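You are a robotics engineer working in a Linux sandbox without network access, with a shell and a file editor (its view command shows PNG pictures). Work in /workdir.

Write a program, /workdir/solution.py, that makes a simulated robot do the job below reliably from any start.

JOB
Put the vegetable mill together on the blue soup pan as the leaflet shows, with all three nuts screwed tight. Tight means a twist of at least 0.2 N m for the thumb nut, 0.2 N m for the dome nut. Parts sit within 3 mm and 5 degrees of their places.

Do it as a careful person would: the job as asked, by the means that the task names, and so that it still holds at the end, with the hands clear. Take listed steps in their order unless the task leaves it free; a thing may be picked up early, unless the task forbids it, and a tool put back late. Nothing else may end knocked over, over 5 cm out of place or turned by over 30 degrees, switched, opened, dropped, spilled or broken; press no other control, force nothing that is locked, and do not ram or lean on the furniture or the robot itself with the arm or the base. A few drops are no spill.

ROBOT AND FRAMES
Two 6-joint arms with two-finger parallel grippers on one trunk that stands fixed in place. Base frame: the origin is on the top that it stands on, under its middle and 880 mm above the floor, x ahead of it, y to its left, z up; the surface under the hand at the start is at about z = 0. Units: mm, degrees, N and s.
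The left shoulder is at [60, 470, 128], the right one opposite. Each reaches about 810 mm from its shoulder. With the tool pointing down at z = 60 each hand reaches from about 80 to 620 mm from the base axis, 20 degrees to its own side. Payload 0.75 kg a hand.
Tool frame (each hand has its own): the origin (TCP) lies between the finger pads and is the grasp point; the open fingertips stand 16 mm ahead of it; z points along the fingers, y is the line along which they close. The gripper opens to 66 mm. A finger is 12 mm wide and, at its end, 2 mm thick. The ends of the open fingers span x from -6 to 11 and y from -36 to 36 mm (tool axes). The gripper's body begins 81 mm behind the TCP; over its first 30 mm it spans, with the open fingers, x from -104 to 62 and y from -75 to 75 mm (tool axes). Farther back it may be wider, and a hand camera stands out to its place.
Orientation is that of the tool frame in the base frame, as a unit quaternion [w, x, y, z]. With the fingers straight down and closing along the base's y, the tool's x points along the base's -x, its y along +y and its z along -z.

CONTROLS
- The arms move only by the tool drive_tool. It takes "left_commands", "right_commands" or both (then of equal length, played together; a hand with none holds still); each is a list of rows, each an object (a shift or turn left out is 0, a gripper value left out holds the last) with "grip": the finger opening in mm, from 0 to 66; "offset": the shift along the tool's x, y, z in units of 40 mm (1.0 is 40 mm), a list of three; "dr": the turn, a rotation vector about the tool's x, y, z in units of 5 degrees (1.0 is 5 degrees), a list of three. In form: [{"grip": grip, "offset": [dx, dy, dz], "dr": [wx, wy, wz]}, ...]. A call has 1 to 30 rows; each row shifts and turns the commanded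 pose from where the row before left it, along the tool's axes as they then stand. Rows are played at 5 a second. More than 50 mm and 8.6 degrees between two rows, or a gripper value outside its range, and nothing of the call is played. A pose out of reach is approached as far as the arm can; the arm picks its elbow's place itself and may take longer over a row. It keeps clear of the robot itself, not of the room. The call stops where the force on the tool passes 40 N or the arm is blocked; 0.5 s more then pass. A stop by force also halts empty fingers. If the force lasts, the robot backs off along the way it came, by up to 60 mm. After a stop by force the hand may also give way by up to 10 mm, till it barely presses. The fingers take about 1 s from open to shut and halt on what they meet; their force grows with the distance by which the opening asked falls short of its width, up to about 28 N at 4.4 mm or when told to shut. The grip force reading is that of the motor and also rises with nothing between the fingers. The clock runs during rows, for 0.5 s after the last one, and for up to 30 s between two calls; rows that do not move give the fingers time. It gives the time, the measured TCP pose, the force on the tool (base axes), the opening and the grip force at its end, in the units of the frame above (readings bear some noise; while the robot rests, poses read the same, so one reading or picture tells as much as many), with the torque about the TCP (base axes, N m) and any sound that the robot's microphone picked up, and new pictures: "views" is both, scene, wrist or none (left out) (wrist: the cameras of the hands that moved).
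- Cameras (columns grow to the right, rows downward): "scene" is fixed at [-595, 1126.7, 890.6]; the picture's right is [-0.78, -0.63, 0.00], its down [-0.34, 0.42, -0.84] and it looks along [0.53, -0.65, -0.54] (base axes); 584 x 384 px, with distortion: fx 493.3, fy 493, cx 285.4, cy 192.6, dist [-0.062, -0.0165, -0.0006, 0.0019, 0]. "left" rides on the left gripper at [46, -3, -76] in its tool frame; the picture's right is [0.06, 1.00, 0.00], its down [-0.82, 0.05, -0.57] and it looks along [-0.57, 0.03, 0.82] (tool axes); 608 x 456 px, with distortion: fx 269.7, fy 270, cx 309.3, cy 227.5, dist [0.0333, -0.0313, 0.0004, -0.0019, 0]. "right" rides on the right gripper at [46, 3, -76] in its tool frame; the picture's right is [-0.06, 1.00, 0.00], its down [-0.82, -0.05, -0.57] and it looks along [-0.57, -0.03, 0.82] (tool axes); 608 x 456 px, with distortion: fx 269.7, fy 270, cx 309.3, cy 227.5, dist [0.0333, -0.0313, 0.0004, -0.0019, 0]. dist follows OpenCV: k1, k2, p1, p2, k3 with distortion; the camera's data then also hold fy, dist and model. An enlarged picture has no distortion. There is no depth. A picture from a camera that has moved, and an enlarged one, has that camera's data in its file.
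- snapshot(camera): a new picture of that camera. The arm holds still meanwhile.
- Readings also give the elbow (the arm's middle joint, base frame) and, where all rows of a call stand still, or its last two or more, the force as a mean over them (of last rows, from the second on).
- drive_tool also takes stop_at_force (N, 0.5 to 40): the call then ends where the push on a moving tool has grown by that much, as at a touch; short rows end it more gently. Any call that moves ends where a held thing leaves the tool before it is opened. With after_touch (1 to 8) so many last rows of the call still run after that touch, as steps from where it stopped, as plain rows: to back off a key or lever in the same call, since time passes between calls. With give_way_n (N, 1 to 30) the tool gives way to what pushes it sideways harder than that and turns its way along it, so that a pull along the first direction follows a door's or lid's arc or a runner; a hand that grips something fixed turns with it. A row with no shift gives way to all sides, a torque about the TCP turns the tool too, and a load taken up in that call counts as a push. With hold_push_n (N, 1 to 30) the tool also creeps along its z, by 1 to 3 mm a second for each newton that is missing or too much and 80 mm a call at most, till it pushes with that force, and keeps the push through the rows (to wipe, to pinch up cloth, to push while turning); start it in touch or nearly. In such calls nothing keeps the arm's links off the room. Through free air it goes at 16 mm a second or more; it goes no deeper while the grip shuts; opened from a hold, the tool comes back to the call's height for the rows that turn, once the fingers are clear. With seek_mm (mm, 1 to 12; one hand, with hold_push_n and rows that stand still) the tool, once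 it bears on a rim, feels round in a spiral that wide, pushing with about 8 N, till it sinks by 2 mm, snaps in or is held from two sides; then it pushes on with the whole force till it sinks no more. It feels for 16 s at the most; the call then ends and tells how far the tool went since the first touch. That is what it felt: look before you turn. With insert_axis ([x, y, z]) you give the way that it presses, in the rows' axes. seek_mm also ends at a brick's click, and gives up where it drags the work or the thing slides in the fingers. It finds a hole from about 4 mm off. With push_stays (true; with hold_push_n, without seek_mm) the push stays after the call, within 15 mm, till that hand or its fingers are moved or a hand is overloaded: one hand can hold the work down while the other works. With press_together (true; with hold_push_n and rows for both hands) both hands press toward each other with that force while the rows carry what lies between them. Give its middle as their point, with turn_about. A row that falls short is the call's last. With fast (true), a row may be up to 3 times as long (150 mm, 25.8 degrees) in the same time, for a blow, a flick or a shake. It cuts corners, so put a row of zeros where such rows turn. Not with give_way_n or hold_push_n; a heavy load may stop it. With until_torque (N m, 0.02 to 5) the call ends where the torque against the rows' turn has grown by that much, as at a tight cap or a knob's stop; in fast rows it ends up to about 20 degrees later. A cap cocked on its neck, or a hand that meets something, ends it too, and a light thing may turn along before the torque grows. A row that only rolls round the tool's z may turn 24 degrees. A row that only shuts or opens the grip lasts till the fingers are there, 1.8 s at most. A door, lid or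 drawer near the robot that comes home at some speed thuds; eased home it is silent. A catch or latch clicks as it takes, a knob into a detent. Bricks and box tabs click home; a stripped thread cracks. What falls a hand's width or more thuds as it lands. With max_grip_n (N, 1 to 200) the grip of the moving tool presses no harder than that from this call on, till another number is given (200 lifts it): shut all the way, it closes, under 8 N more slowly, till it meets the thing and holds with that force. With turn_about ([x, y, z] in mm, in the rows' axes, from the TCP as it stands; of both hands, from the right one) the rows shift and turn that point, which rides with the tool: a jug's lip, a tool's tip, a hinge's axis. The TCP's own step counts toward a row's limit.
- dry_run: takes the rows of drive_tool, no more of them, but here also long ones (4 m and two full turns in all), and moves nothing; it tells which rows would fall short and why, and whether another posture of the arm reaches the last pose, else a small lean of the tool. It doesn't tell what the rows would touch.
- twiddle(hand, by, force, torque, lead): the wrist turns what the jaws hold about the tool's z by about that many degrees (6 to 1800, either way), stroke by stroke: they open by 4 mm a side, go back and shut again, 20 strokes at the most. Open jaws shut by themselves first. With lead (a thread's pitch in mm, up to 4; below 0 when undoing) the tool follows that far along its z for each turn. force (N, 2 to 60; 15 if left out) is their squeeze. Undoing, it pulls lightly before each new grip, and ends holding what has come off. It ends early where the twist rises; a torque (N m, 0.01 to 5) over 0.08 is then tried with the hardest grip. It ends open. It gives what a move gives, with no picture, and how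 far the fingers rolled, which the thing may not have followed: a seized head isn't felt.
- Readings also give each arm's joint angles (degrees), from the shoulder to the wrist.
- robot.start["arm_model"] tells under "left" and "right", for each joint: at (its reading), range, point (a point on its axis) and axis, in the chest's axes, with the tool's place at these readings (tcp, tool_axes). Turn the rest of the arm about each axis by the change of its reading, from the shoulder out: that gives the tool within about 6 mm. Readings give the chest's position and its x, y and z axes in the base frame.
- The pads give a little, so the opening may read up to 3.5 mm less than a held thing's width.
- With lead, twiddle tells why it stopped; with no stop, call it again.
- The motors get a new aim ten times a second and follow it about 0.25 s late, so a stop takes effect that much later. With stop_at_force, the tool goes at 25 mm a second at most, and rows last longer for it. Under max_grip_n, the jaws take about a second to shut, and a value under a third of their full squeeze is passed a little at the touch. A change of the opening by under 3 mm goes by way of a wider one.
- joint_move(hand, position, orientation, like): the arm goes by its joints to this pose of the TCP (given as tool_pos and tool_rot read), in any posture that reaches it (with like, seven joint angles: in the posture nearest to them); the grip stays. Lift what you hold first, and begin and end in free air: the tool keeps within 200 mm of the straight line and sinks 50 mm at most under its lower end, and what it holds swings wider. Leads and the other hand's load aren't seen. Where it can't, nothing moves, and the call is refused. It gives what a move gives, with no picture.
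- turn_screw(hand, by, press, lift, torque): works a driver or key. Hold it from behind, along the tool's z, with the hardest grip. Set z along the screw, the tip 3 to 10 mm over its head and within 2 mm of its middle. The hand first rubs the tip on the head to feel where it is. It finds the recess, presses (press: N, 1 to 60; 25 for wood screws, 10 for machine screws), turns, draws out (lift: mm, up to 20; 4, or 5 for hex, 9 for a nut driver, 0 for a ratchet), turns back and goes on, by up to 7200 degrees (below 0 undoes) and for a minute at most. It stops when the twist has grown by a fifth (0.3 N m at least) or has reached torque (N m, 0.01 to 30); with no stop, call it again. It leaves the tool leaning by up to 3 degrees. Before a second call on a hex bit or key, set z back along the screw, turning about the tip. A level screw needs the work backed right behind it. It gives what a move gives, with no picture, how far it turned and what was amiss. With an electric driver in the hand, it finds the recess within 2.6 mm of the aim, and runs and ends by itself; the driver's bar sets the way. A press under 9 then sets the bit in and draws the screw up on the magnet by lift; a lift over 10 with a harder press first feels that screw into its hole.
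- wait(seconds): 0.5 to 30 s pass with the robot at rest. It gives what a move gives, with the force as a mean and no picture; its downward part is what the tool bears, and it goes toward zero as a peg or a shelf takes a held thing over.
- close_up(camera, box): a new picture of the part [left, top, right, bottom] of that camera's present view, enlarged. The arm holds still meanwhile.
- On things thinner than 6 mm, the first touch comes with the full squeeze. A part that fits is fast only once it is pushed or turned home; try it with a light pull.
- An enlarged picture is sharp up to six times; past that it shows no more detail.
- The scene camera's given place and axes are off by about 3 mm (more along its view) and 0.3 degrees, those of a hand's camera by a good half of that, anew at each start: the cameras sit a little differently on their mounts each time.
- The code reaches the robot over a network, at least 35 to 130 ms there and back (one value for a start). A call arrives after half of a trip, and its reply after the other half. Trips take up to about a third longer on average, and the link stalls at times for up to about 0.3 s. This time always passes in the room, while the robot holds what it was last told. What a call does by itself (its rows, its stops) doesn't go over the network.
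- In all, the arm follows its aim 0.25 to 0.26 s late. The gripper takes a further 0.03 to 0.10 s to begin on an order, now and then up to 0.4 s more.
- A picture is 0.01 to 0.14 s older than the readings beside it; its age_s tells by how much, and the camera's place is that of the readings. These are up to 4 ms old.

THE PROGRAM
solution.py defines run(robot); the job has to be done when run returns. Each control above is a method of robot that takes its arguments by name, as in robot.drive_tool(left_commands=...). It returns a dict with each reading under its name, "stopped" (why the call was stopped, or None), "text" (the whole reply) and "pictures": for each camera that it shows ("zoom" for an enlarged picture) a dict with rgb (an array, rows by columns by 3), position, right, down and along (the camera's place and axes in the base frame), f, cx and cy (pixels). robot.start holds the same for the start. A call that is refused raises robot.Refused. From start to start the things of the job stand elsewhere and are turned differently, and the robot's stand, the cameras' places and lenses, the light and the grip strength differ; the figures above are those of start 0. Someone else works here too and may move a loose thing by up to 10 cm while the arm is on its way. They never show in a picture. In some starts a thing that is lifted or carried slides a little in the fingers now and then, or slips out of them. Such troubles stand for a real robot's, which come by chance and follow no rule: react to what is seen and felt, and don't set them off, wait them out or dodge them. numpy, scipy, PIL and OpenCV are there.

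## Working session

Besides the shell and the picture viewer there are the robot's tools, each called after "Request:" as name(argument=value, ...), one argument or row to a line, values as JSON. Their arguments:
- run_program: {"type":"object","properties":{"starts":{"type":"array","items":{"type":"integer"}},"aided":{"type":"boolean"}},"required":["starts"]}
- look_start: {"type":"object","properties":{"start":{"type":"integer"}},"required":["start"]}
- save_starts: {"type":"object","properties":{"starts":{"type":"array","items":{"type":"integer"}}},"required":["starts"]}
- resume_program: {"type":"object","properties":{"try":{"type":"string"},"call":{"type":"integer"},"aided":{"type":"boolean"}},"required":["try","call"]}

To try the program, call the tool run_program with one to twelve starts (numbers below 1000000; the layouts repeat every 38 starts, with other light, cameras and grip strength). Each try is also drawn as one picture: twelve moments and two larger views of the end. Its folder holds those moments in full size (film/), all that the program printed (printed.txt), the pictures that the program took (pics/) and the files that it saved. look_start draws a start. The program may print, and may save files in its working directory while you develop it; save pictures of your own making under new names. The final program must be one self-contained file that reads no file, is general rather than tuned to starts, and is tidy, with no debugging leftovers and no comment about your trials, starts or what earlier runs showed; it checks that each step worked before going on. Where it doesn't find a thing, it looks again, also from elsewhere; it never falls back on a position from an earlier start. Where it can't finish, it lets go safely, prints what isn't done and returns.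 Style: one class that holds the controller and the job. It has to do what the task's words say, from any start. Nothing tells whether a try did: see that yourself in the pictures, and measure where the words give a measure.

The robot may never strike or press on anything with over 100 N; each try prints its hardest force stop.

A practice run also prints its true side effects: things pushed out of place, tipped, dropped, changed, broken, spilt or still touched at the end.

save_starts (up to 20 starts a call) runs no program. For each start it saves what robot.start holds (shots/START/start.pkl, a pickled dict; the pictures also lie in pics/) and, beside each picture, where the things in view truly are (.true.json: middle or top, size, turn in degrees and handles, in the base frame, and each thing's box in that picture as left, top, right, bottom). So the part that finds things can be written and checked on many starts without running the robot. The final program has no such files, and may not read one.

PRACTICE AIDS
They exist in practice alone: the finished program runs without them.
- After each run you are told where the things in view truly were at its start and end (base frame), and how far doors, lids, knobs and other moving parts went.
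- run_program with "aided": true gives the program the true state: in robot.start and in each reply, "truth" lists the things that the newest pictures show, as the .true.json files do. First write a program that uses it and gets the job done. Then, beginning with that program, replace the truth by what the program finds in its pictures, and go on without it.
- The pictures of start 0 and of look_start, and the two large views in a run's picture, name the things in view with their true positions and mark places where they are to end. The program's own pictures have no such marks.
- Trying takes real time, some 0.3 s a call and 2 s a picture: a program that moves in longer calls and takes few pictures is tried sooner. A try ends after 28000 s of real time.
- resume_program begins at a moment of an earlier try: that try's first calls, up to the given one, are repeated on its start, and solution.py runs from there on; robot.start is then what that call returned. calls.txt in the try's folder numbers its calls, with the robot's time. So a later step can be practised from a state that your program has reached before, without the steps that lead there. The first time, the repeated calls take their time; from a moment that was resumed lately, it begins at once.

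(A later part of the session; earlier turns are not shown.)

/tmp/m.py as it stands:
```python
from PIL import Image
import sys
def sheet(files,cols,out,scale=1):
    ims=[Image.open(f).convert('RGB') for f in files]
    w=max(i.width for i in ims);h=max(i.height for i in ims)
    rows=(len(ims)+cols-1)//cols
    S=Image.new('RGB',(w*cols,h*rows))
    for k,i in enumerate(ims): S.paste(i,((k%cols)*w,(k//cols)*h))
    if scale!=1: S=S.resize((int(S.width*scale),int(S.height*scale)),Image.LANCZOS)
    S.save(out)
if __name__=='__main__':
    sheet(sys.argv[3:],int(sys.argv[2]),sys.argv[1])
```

View /workdir/v/s1.png

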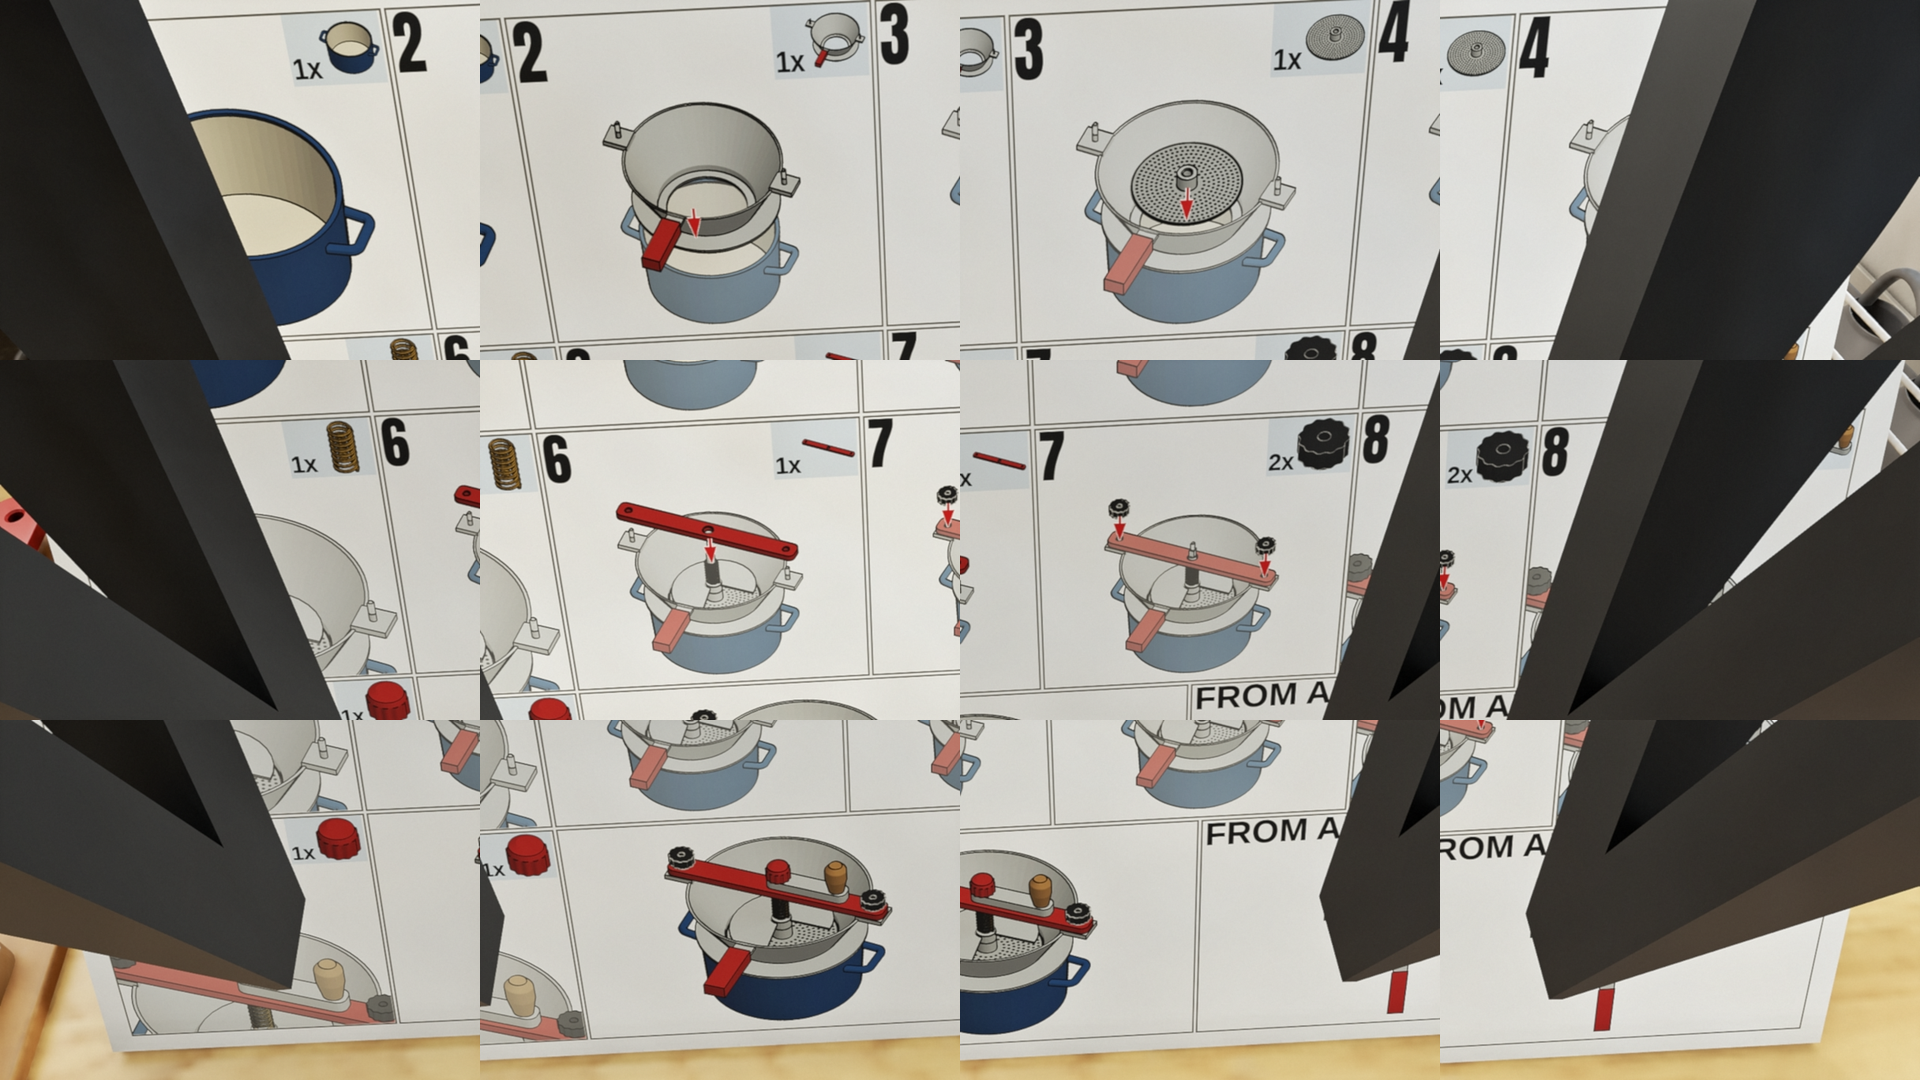

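View /workdir/runs/006_start1/film.png

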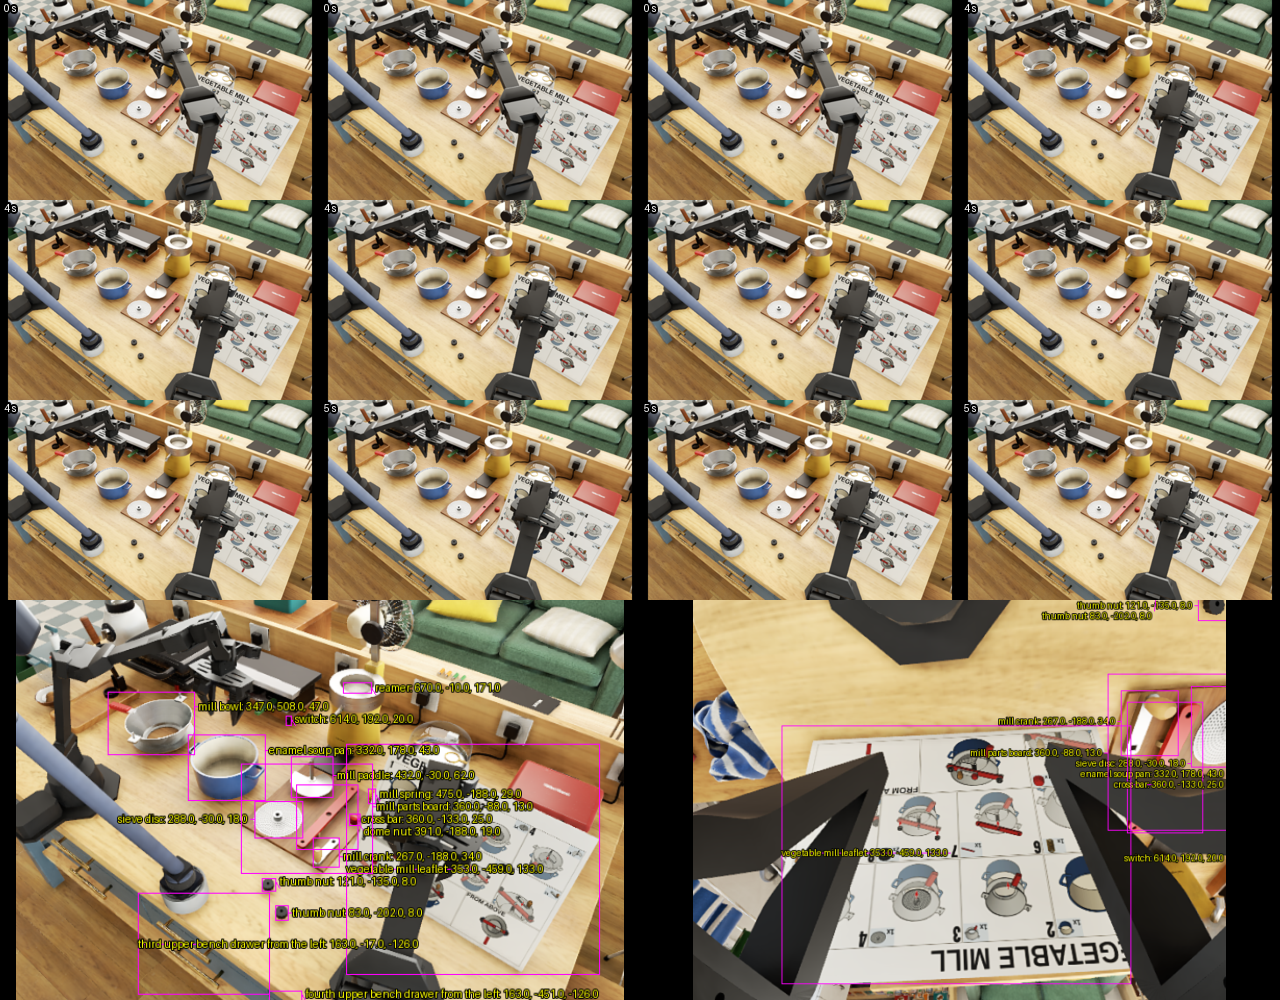

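```bash
cd /workdir; cat > dev.py <<'E'
import numpy as np, pickle
from scipy.spatial.transform import Rotation as Rot
D=np.diag([-1.,1,-1])
def Rz(a): return Rot.from_euler('z',a,degrees=True).as_matrix()
def Ry(a): return Rot.from_euler('y',a,degrees=True).as_matrix()
def Rx(a): return Rot.from_euler('x',a,degrees=True).as_matrix()
def pose(r,h):
    q=r[h+'_tool_rot']
    return np.array(r[h+'_tool_pos'],float),Rot.from_quat([q[1],q[2],q[3],q[0]]).as_matrix()
def rows(p0,R0,p1,R1,step=40,ang=8):
    rv=Rot.from_matrix(R0.T@R1).as_rotvec()
    n=int(max(1,np.ceil(np.linalg.norm(p1-p0)/step),np.ceil(np.degrees(np.linalg.norm(rv))/ang)))
    out=[];R=R0
    for i in range(n):
        out.append({'offset':[float(v) for v in R.T@(p1-p0)/n/40],'dr':[float(v) for v in np.degrees(rv)/n/5]})
        R=R@Rot.from_rotvec(rv/n).as_matrix()
    return out
def proj(c,P):
    d=np.array(P)-c['position']
    return np.array([c['cx']+c['f']*(d@c['right'])/(d@c['along']),c['cy']+c['f']*(d@c['down'])/(d@c['along'])])
class Dev:
    def __init__(s,robot):
        s.robot=robot; s.r=robot.start; s.cam=dict(robot.start['pictures']); s.log=[]; s.n=0
        s.cmd={h:pose(s.r,h) for h in ('left','right')}
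        s.T={}
        for x in robot.start.get('truth',[]): s.T.setdefault(x['name'],[]).append(x)
    def call(s,name,**k):
        r=getattr(s.robot,name)(**k); s.n+=1
        if 'left_tool_pos' in r: s.r=r
        for c,p in r.get('pictures',{}).items(): s.cam[c]=p
        s.log.append((s.n,name,k,{a:(b if a!='pictures' else {c:{u:v for u,v in p.items() if u!='rgb'} for c,p in b.items()}) for a,b in r.items()}))
        return r
    def save(s): pickle.dump(s.log,open('log.pkl','wb'))
    def go(s,h,p,R=None,step=40,ang=8,grip=None,**k):
        p0,R0=s.cmd[h]; p=np.array(p,float); R=R0 if R is None else R
        rs=rows(p0,R0,p,R,step,ang)
        if grip is not None: rs[0]['grip']=grip
        while rs:
            r=s.call('drive_tool',**{h+'_commands':rs[:30]},**k); rs=rs[30:]
        s.cmd[h]=(p,R)
        return r
    def zoom(s,c,P,half):
        u=proj(s.cam[c],P); W,H=(584,384) if c=='scene' else (608,456)
        hh=half*H/W
        u=np.clip(u,[half,hh],[W-half,H-hh])
        return s.call('close_up',camera=c,box=[int(u[0]-half),int(u[1]-hh),int(u[0]+half),int(u[1]+hh)])
    def show(s,h,tag=''):
        p,R=pose(s.r,h); pc,Rc=s.cmd[h]
        extra=[l for l in s.r['text'].split('\n') if ':' not in l or 'reach' in l or 'stop' in l]
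        print(s.n,tag,h,'pos',p,'err',np.round(p-pc,1),'rot',np.round(np.degrees(Rot.from_matrix(R@Rc.T).as_rotvec()),1),'F',s.r[h+'_contact_force'],'T',s.r[h+'_torque'],'op',s.r[h+'_opening'],s.r[h+'_grasp_force'],s.r['stopped'] or '',*extra)
E
cat > solution.py <<'E'
import sys; sys.path.insert(0,'/workdir')
from dev import *
def run(robot):
    d=Dev(robot)
    h='right'
    d.go(h,[332,-60,236],D); d.show(h)
    for i in range(3):
        d.go(h,d.cmd[h][0],D); d.show(h,'still')
    for ax in range(3):
      for sg in (1,-1):
        for i in range(5):
            p=d.cmd[h][0].copy(); p[ax]+=2*sg
            d.go(h,p,D); d.show(h,f'{ax}{sg}')
    d.go('left',[200,540,250],D)
    d.go('left',[200,540,150],D,views='wrist'); d.show('left')
    d.zoom('left',[313,549,50],170)
    d.go(h,[380,20,170],D,views='wrist'); d.show(h)
    d.zoom(h,[432,20,70],100)
    d.zoom(h,[432,20,100],51)
    d.go(h,[260,20,110],D,views='wrist'); d.show(h)
    d.zoom(h,[288,20,20],60)
    d.zoom(h,[432,20,70],100)
    d.go(h,[390,-110,110],D,views='wrist'); d.show(h)
    d.zoom(h,[475,-138,29],51)
    d.zoom(h,[404,-138,17],80)
    d.zoom(h,[420,-83,25],130)
    d.go(h,[200,-110,110],D,views='wrist'); d.show(h)
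    d.zoom(h,[242,-132,19],51)
    d.zoom(h,[260,-83,25],80)
    d.go(h,[110,-150,200],Rz(90)@D)
    d.go(h,[100,-110,130],Rz(90)@D,views='wrist'); d.show(h)
    d.zoom(h,[88,-71,25],90)
    d.save()
E
```

```text
(no output)
```

Request:
run_program(
  starts=[0],
  aided=true,
)

```text
start 0: the program ran to its end; ended at 43 s after 53 calls; force stops 0; side effects: none; picture: runs/007_start0/film.png
truly, at the start (base frame, mm): enamel soup pan middle [360.0, 220.0, 43.0], turned -90.0 degrees; mill bowl middle [313.0, 549.0, 47.0], turned -154.0 degrees; sieve disc middle [288.0, 20.0, 18.0], turned 90.0 degrees; mill paddle middle [432.0, 20.0, 62.0], turned 90.0 degrees; mill spring middle [475.0, -138.0, 29.0], turned 90.0 degrees; cross bar middle [360.0, -83.0, 25.0], turned 0.0 degrees; mill crank middle [88.0, -71.0, 25.0], turned -55.0 degrees; thumb nut middle [428.0, -138.0, 17.0], turned 90.0 degrees; thumb nut middle [380.0, -138.0, 17.0], turned 90.0 degrees; dome nut middle [242.0, -132.0, 19.0], turned -36.0 degrees; mill parts board middle [360.0, -38.0, 13.0], turned -90.0 degrees; switch middle [552.0, -232.0, 22.0], turned to -7.0 degrees (shut -7.0, open 7.0); vegetable mill leaflet middle [322.0, -421.0, 133.0], turned -96.0 degrees; lid middle [669.0, -220.0, 120.0], turned to -0.0 degrees (shut 0.0, open 88.0); switch middle [614.0, 242.0, 20.0], turned to -7.0 degrees (shut -7.0, open 7.0); reamer middle [670.0, 40.0, 171.0], turned to 0.0 degrees (shut 0.0, open 90.0)
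truly, at the end (base frame, mm): enamel soup pan middle [360.0, 220.0, 43.0], turned -90.0 degrees; mill bowl middle [313.0, 549.0, 47.0], turned -154.0 degrees; sieve disc middle [288.0, 20.0, 18.0], turned 90.0 degrees; mill paddle middle [432.0, 20.0, 62.0], turned 90.0 degrees; mill spring middle [475.0, -138.0, 29.0], turned 90.0 degrees; cross bar middle [360.0, -83.0, 25.0], turned 0.0 degrees; mill crank middle [88.0, -71.0, 25.0], turned -55.0 degrees; thumb nut middle [380.0, -138.0, 17.0], turned 90.0 degrees; dome nut middle [242.0, -132.0, 19.0], turned -36.0 degrees; second upper bench drawer from the left middle [162.0, 467.0, -126.0], slid to 0.0 (shut 0.0, open 405.0); nutcracker middle [335.0, 820.0, 34.0], turned -90.0 degrees; mill parts board middle [360.0, -38.0, 13.0], turned -90.0 degrees; third upper bench drawer from the left middle [163.0, 33.0, -126.0], slid to 0.0 (shut 0.0, open 405.0); lever middle [411.0, 820.0, 189.0], turned to 0.1 degrees (shut 0.0, open 85.0); sandwich press switch middle [539.0, 650.0, 28.0], turned to -7.0 degrees (shut -7.0, open 7.0); vegetable mill leaflet middle [323.0, -429.0, 133.0], turned -97.0 degrees
truly, parts that move: switch turns from -7 (shut) to 7 (open) degrees: -7 at the start, -7 to -7 on the way, -7 at the end; lid turns from 0 (shut) to 88 (open) degrees: -0 at the start, -0 to -0 on the way, -0 at the end; switch turns from -7 (shut) to 7 (open) degrees: -7 at the start, -7 to -7 on the way, -7 at the end; reamer turns from 0 (shut) to 90 (open) degrees: 0 at the start, 0 to 0 on the way, 0 at the end; switch turns from -7 (shut) to 7 (open) degrees: -7 at the start, -7 to -7 on the way, -7 at the end; lever turns from 0 (shut) to 85 (open) degrees: 0.1 at the start, 0.1 to 0.1 on the way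, 0.1 at the end; second upper bench drawer from the left slides from 0 (shut) to 405 (open) mm: 0 at the start, 0 to 0 on the way, 0 at the end; third upper bench drawer from the left slides from 0 (shut) to 405 (open) mm: 0 at the start, 0 to 0 on the way, 0 at the end
  4.  -11.5] rot [-1.3  0.6  0.2] F [8.4, 12.3, 5.9] T [-0.1, 0.08, 0.01] op 66.0 0.1 
24 1-1 right pos [332.4 -55.4 222.1] err [  0.4   4.6 -13.9] rot [-1.5  0.8  0.2] F [8.8, 14.7, 5.4] T [-0.12, 0.11, 0.01] op 66.0 0.0 
25 21 right pos [332.6 -56.1 222.4] err [  0.6   3.9 -15.6] rot [-1.6  0.9  0.2] F [0.8, 1.5, -2.6] T [0.19, -0.11, 0.01] op 66.0 0.0 
26 21 right pos [332.2 -56.8 224.7] err [  0.2   3.2 -15.3] rot [-1.7  0.9  0.2] F [-1.2, -1.7, -4.0] T [0.13, -0.07, -0.04] op 66.0 0.1 
27 21 right pos [332.2 -57.3 230. ] err [  0.2   2.7 -12. ] rot [-1.5  0.8  0.2] F [-3.6, -3.3, -5.3] T [0.12, -0.07, -0.02] op 66.0 0.1 
28 21 right pos [331.9 -57.5 232.8] err [ -0.1   2.5 -11.2] rot [-1.3  0.7  0.2] F [-2.2, -5.4, -5.1] T [0.15, -0.06, -0.03] op 66.0 0.0 
29 21 right pos [331.8 -57.8 237.3] err [-0.2  2.2 -8.7] rot [-1.1  0.5  0.1] F [-4.5, -5.2, -6.4] T [0.15, -0.1, 0.01] op 66.0 0.1 
30 2-1 right pos [332.1 -57.4 237.4] err [ 0.1  2.6 -6.6] rot [-0.9  0.3  0.2] F [5.9, 9.3, 4.9] T [-0.11, 0.07, 0.03] op 66.0 0.0 
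31 2-1 right pos [332.4 -57.  235.6] err [ 0.4  3.  -6.4] rot [-0.9  0.3  0.2] F [7.1, 11.5, 6.1] T [-0.13, 0.13, -0.02] op 66.0 0.2 
32 2-1 right pos [332.7 -57.  231.3] err [ 0.7  3.  -8.7] rot [-1.1  0.6  0.2] F [8.4, 12.5, 6.1] T [-0.12, 0.13, 0.0] op 66.0 0.0 
33 2-1 right pos [332.6 -56.5 228.3] err [ 0.6  3.5 -9.7] rot [-1.3  0.6  0.2] F [8.2, 13.3, 6.0] T [-0.14, 0.1, 0.0] op 66.0 0.0 
34 2-1 right pos [332.8 -56.3 224.7] err [  0.8   3.7 -11.3] rot [-1.3  0.7  0.2] F [8.8, 14.2, 6.5] T [-0.14, 0.06, 0.0] op 66.0 0.1 
36  left pos [199.5 538.5 152.4] err [-0.5 -1.5  2.4] rot [-0.9  0.   0. ] F [1.3, 2.1, 2.5] T [-0.02, 0.16, -0.03] op 66.0 0.0 
38  right pos [357.  -18.6 206.8] err [-23.  -38.6  36.8] rot [ 0.5 -0.5  0.1] F [-2.8, -2.8, 0.0] T [0.13, -0.03, 0.01] op 66.0 0.0  right hand out of reach, approached as far as the arm can: row 2 (row 2: the arm is stretched; short by 16.0 mm and 0.0 degrees)
41  right pos [238.3 -18.5 126.3] err [-21.7 -38.5  16.3] rot [-1.5  0.3  0. ] F [4.6, 11.7, 2.2] T [-0.11, 0.07, 0.0] op 66.0 0.1 
44  right pos [ 366.5 -146.3  127.4] err [-23.5 -36.3  17.4] rot [-0.9  0.8  0.1] F [5.9, 8.9, 1.0] T [-0.28, 0.06, -0.03] op 66.0 0.1 
48  right pos [ 180.3 -148.6  133. ] err [-19.7 -38.6  23. ] rot [-0.9  0.  -0.1] F [3.2, 8.4, 0.7] T [-0.14, 0.08, 0.01] op 66.0 0.0 
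52  right pos [  77.6 -150.1  165.8] err [-22.4 -40.1  35.8] rot [ 1.  -1.  -0.2] F [0.3, 1.6, 3.4] T [-0.17, 0.04, -0.01] op 66.0 0.1
```

```bash
cd /workdir; head -23 runs/007_start0/printed.txt; python3 - <<'E'
import pickle
L=pickle.load(open('runs/007_start0/log.pkl','rb'))
print(L[37][3]['text'])
E
ls runs/007_start0/pics | grep png | tr '\n' ' '; python3 /tmp/m.py v/s1.png 3 runs/007_start0/pics/03[6-9]*.png  runs/007_start0/pics/04[0-4]*.png;  python3 /tmp/m.py v/s2.png 3 runs/007_start0/pics/04[5-9]*.png  runs/007_start0/pics/05*.png
```

```text
1  right pos [331.6 -65.6 238.9] err [-0.4 -5.6  2.9] rot [ 0.1 -0.2  0.2] F [-6.8, -10.8, -7.5] T [0.1, -0.06, 0.02] op 66.0 0.1 
2 still right pos [331.9 -64.8 239.2] err [-0.1 -4.8  3.2] rot [ 0.2 -0.2  0.2] F [-7.9, -11.2, -7.5] T [0.15, -0.04, 0.0] op 66.0 0.1 
3 still right pos [331.9 -64.6 239.3] err [-0.1 -4.6  3.3] rot [ 0.2 -0.2  0.2] F [-6.1, -10.7, -5.8] T [0.14, -0.07, 0.02] op 66.0 0.0 
4 still right pos [331.9 -64.5 239.3] err [-0.1 -4.5  3.3] rot [ 0.2 -0.2  0.2] F [-6.1, -10.0, -6.1] T [0.13, -0.07, 0.02] op 66.0 0.0 
5 01 right pos [332.8 -63.4 239. ] err [-1.2 -3.4  3. ] rot [ 0.1 -0.2  0.2] F [-8.6, -12.3, -8.1] T [0.15, -0.07, 0.02] op 66.0 0.0 
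6 01 right pos [333.8 -62.3 238.8] err [-2.2 -2.3  2.8] rot [ 0.1 -0.2  0.2] F [-7.4, -11.6, -6.8] T [0.16, -0.06, 0.02] op 66.0 0.0 
7 01 right pos [335.3 -61.6 239.7] err [-2.7 -1.6  3.7] rot [ 0.1 -0.2  0.2] F [-9.3, -12.3, -7.6] T [0.19, -0.07, -0.02] op 66.0 0.0 
8 01 right pos [337.1 -60.9 239.7] err [-2.9 -0.9  3.7] rot [ 0.1 -0.2  0.2] F [-8.4, -12.1, -7.5] T [0.17, -0.06, 0.0] op 66.0 0.1 
9 01 right pos [339.6 -61.2 240.2] err [-2.4 -1.2  4.2] rot [ 0.1 -0.2  0.1] F [-9.1, -12.1, -8.2] T [0.15, -0.09, 0.0] op 66.0 0.1 
10 0-1 right pos [339.5 -61.4 240.7] err [-0.5 -1.4  4.7] rot [ 0.1 -0.2  0.1] F [-2.2, -2.7, -0.4] T [0.06, 0.02, 0.03] op 66.0 0.0 
11 0-1 right pos [339.4 -61.2 240.5] err [ 1.4 -1.2  4.5] rot [ 0.1 -0.2  0.2] F [3.1, 4.0, 4.1] T [-0.1, 0.13, 0.06] op 66.0 0.0 
12 0-1 right pos [337.6 -59.8 239.6] err [1.6 0.2 3.6] rot [ 0.1 -0.2  0.2] F [3.5, 4.6, 4.9] T [-0.13, 0.11, -0.01] op 66.0 0.1 
13 0-1 right pos [335.7 -59.1 236.3] err [1.7 0.9 0.3] rot [-0.3  0.   0.2] F [4.4, 6.7, 5.5] T [-0.18, 0.09, -0.01] op 66.0 0.1 
14 0-1 right pos [334.  -58.1 234.5] err [ 2.   1.9 -1.5] rot [-0.5  0.1  0.2] F [5.5, 8.6, 4.6] T [-0.09, 0.11, 0.01] op 66.0 0.0 
15 11 right pos [332.7 -57.5 234.1] err [ 0.7  0.5 -1.9] rot [-0.5  0.1  0.2] F [-0.7, -2.1, -1.6] T [0.04, 0.04, -0.01] op 66.0 0.0 
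16 11 right pos [332.1 -56.7 236.3] err [ 0.1 -0.7  0.3] rot [-0.2  0.   0.2] F [-7.7, -10.7, -6.6] T [0.14, -0.06, 0.03] op 66.0 0.0 
17 11 right pos [332.3 -55.8 240.2] err [ 0.3 -1.8  4.2] rot [ 0.1 -0.2  0.2] F [-7.8, -12.4, -7.2] T [0.13, -0.06, 0.0] op 66.0 0.0 
18 11 right pos [332.  -54.3 239.7] err [ 0.  -2.3  3.7] rot [ 0.1 -0.2  0.2] F [-8.2, -12.9, -8.1] T [0.11, -0.04, 0.04] op 66.0 0.1 
19 11 right pos [332.3 -51.9 239.6] err [ 0.3 -1.9  3.6] rot [ 0.1 -0.2  0.2] F [-8.0, -12.8, -8.1] T [0.18, -0.08, 0.04] op 66.0 0.0 
20 1-1 right pos [332.  -51.9 238.9] err [0.  0.1 2.9] rot [ 0.  -0.2  0.2] F [3.6, 5.4, 5.0] T [-0.13, 0.1, 0.0] op 66.0 0.1 
21 1-1 right pos [331.6 -52.3 234.8] err [-0.4  1.7 -1.2] rot [-0.3  0.   0.2] F [6.3, 7.9, 4.9] T [-0.16, 0.12, 0.0] op 66.0 0.0 
22 1-1 right pos [332.3 -52.9 232.2] err [ 0.3  3.1 -3.8] rot [-0.6  0.2  0.2] F [6.0, 9.1, 5.7] T [-0.1, 0.08, 0.0] op 66.0 0.1 
23 1-1 right pos [332.1 -54.  224.5] err [  0.1   4.  -11.5] rot [-1.3  0.6  0.2] F [8.4, 12.3, 5.9] T [-0.1, 0.08, 0.01] op 66.0 0.1 
clock: 32.6
left_tool_pos: [199.3, 538.2, 150.5]
left_tool_rot: [-0.001, 0.0, 1.0, -0.008]
left_contact_force: [2.2, 0.7, 3.5]
left_torque: [-0.07, 0.21, -0.04]
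left_opening: 66.0
left_grasp_force: 0.0
left_joint angles: [-27.1, -38.3, 0.0, 137.9, 0.8, 80.9, -27.3]
left_elbow: [-63.9, 406.8, 400.1]
right_tool_pos: [357.0, -18.6, 206.8]
right_tool_rot: [0.004, -0.001, 1.0, 0.004]
right_contact_force: [-2.8, -2.8, 0.0]
right_torque: [0.13, -0.03, 0.01]
right_opening: 66.0
right_grasp_force: 0.0
right_joint angles: [56.7, 50.2, 0.0, 13.6, -0.1, 115.5, 56.5]
right_elbow: [207.9, -245.0, 274.1]
right hand out of reach, approached as far as the arm can: row 2 (row 2: the arm is stretched; short by 16.0 mm and 0.0 degrees)
right joints allow a turn about the tool's z of: [110.0, -230.0]
chest position: [0.1, 0.1, 127.9]
chest axes: [[1.0, 0.0, 0.0], [0.0, 1.0, 0.0], [0.0, 0.0, 1.0]]
000_left.png 000_right.png 000_scene.png 041_left.png 042_zoom.png 043_right.png 045_zoom.png 046_zoom.png 047_right.png 048_zoom.png 049_zoom.png 050_right.png 051_zoom.png 052_zoom.png 053_zoom.png 054_right.png 056_zoom.png 057_zoom.png 059_right.png 060_zoom.png Traceback (most recent call last):
  File "/tmp/m.py", line 12, in <module>
    sheet(sys.argv[3:],int(sys.argv[2]),sys.argv[1])
    ~~~~~^^^^^^^^^^^^^^^^^^^^^^^^^^^^^^^^^^^^^^^^^^^
  File "/tmp/m.py", line 4, in sheet
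    ims=[Image.open(f).convert('RGB') for f in files]
         ~~~~~~~~~~^^^
    fp = builtins.open(filename, "rb")
FileNotFoundError: [Errno 2] No such file or directory: 'runs/007_start0/pics/03[6-9]*.png'
```

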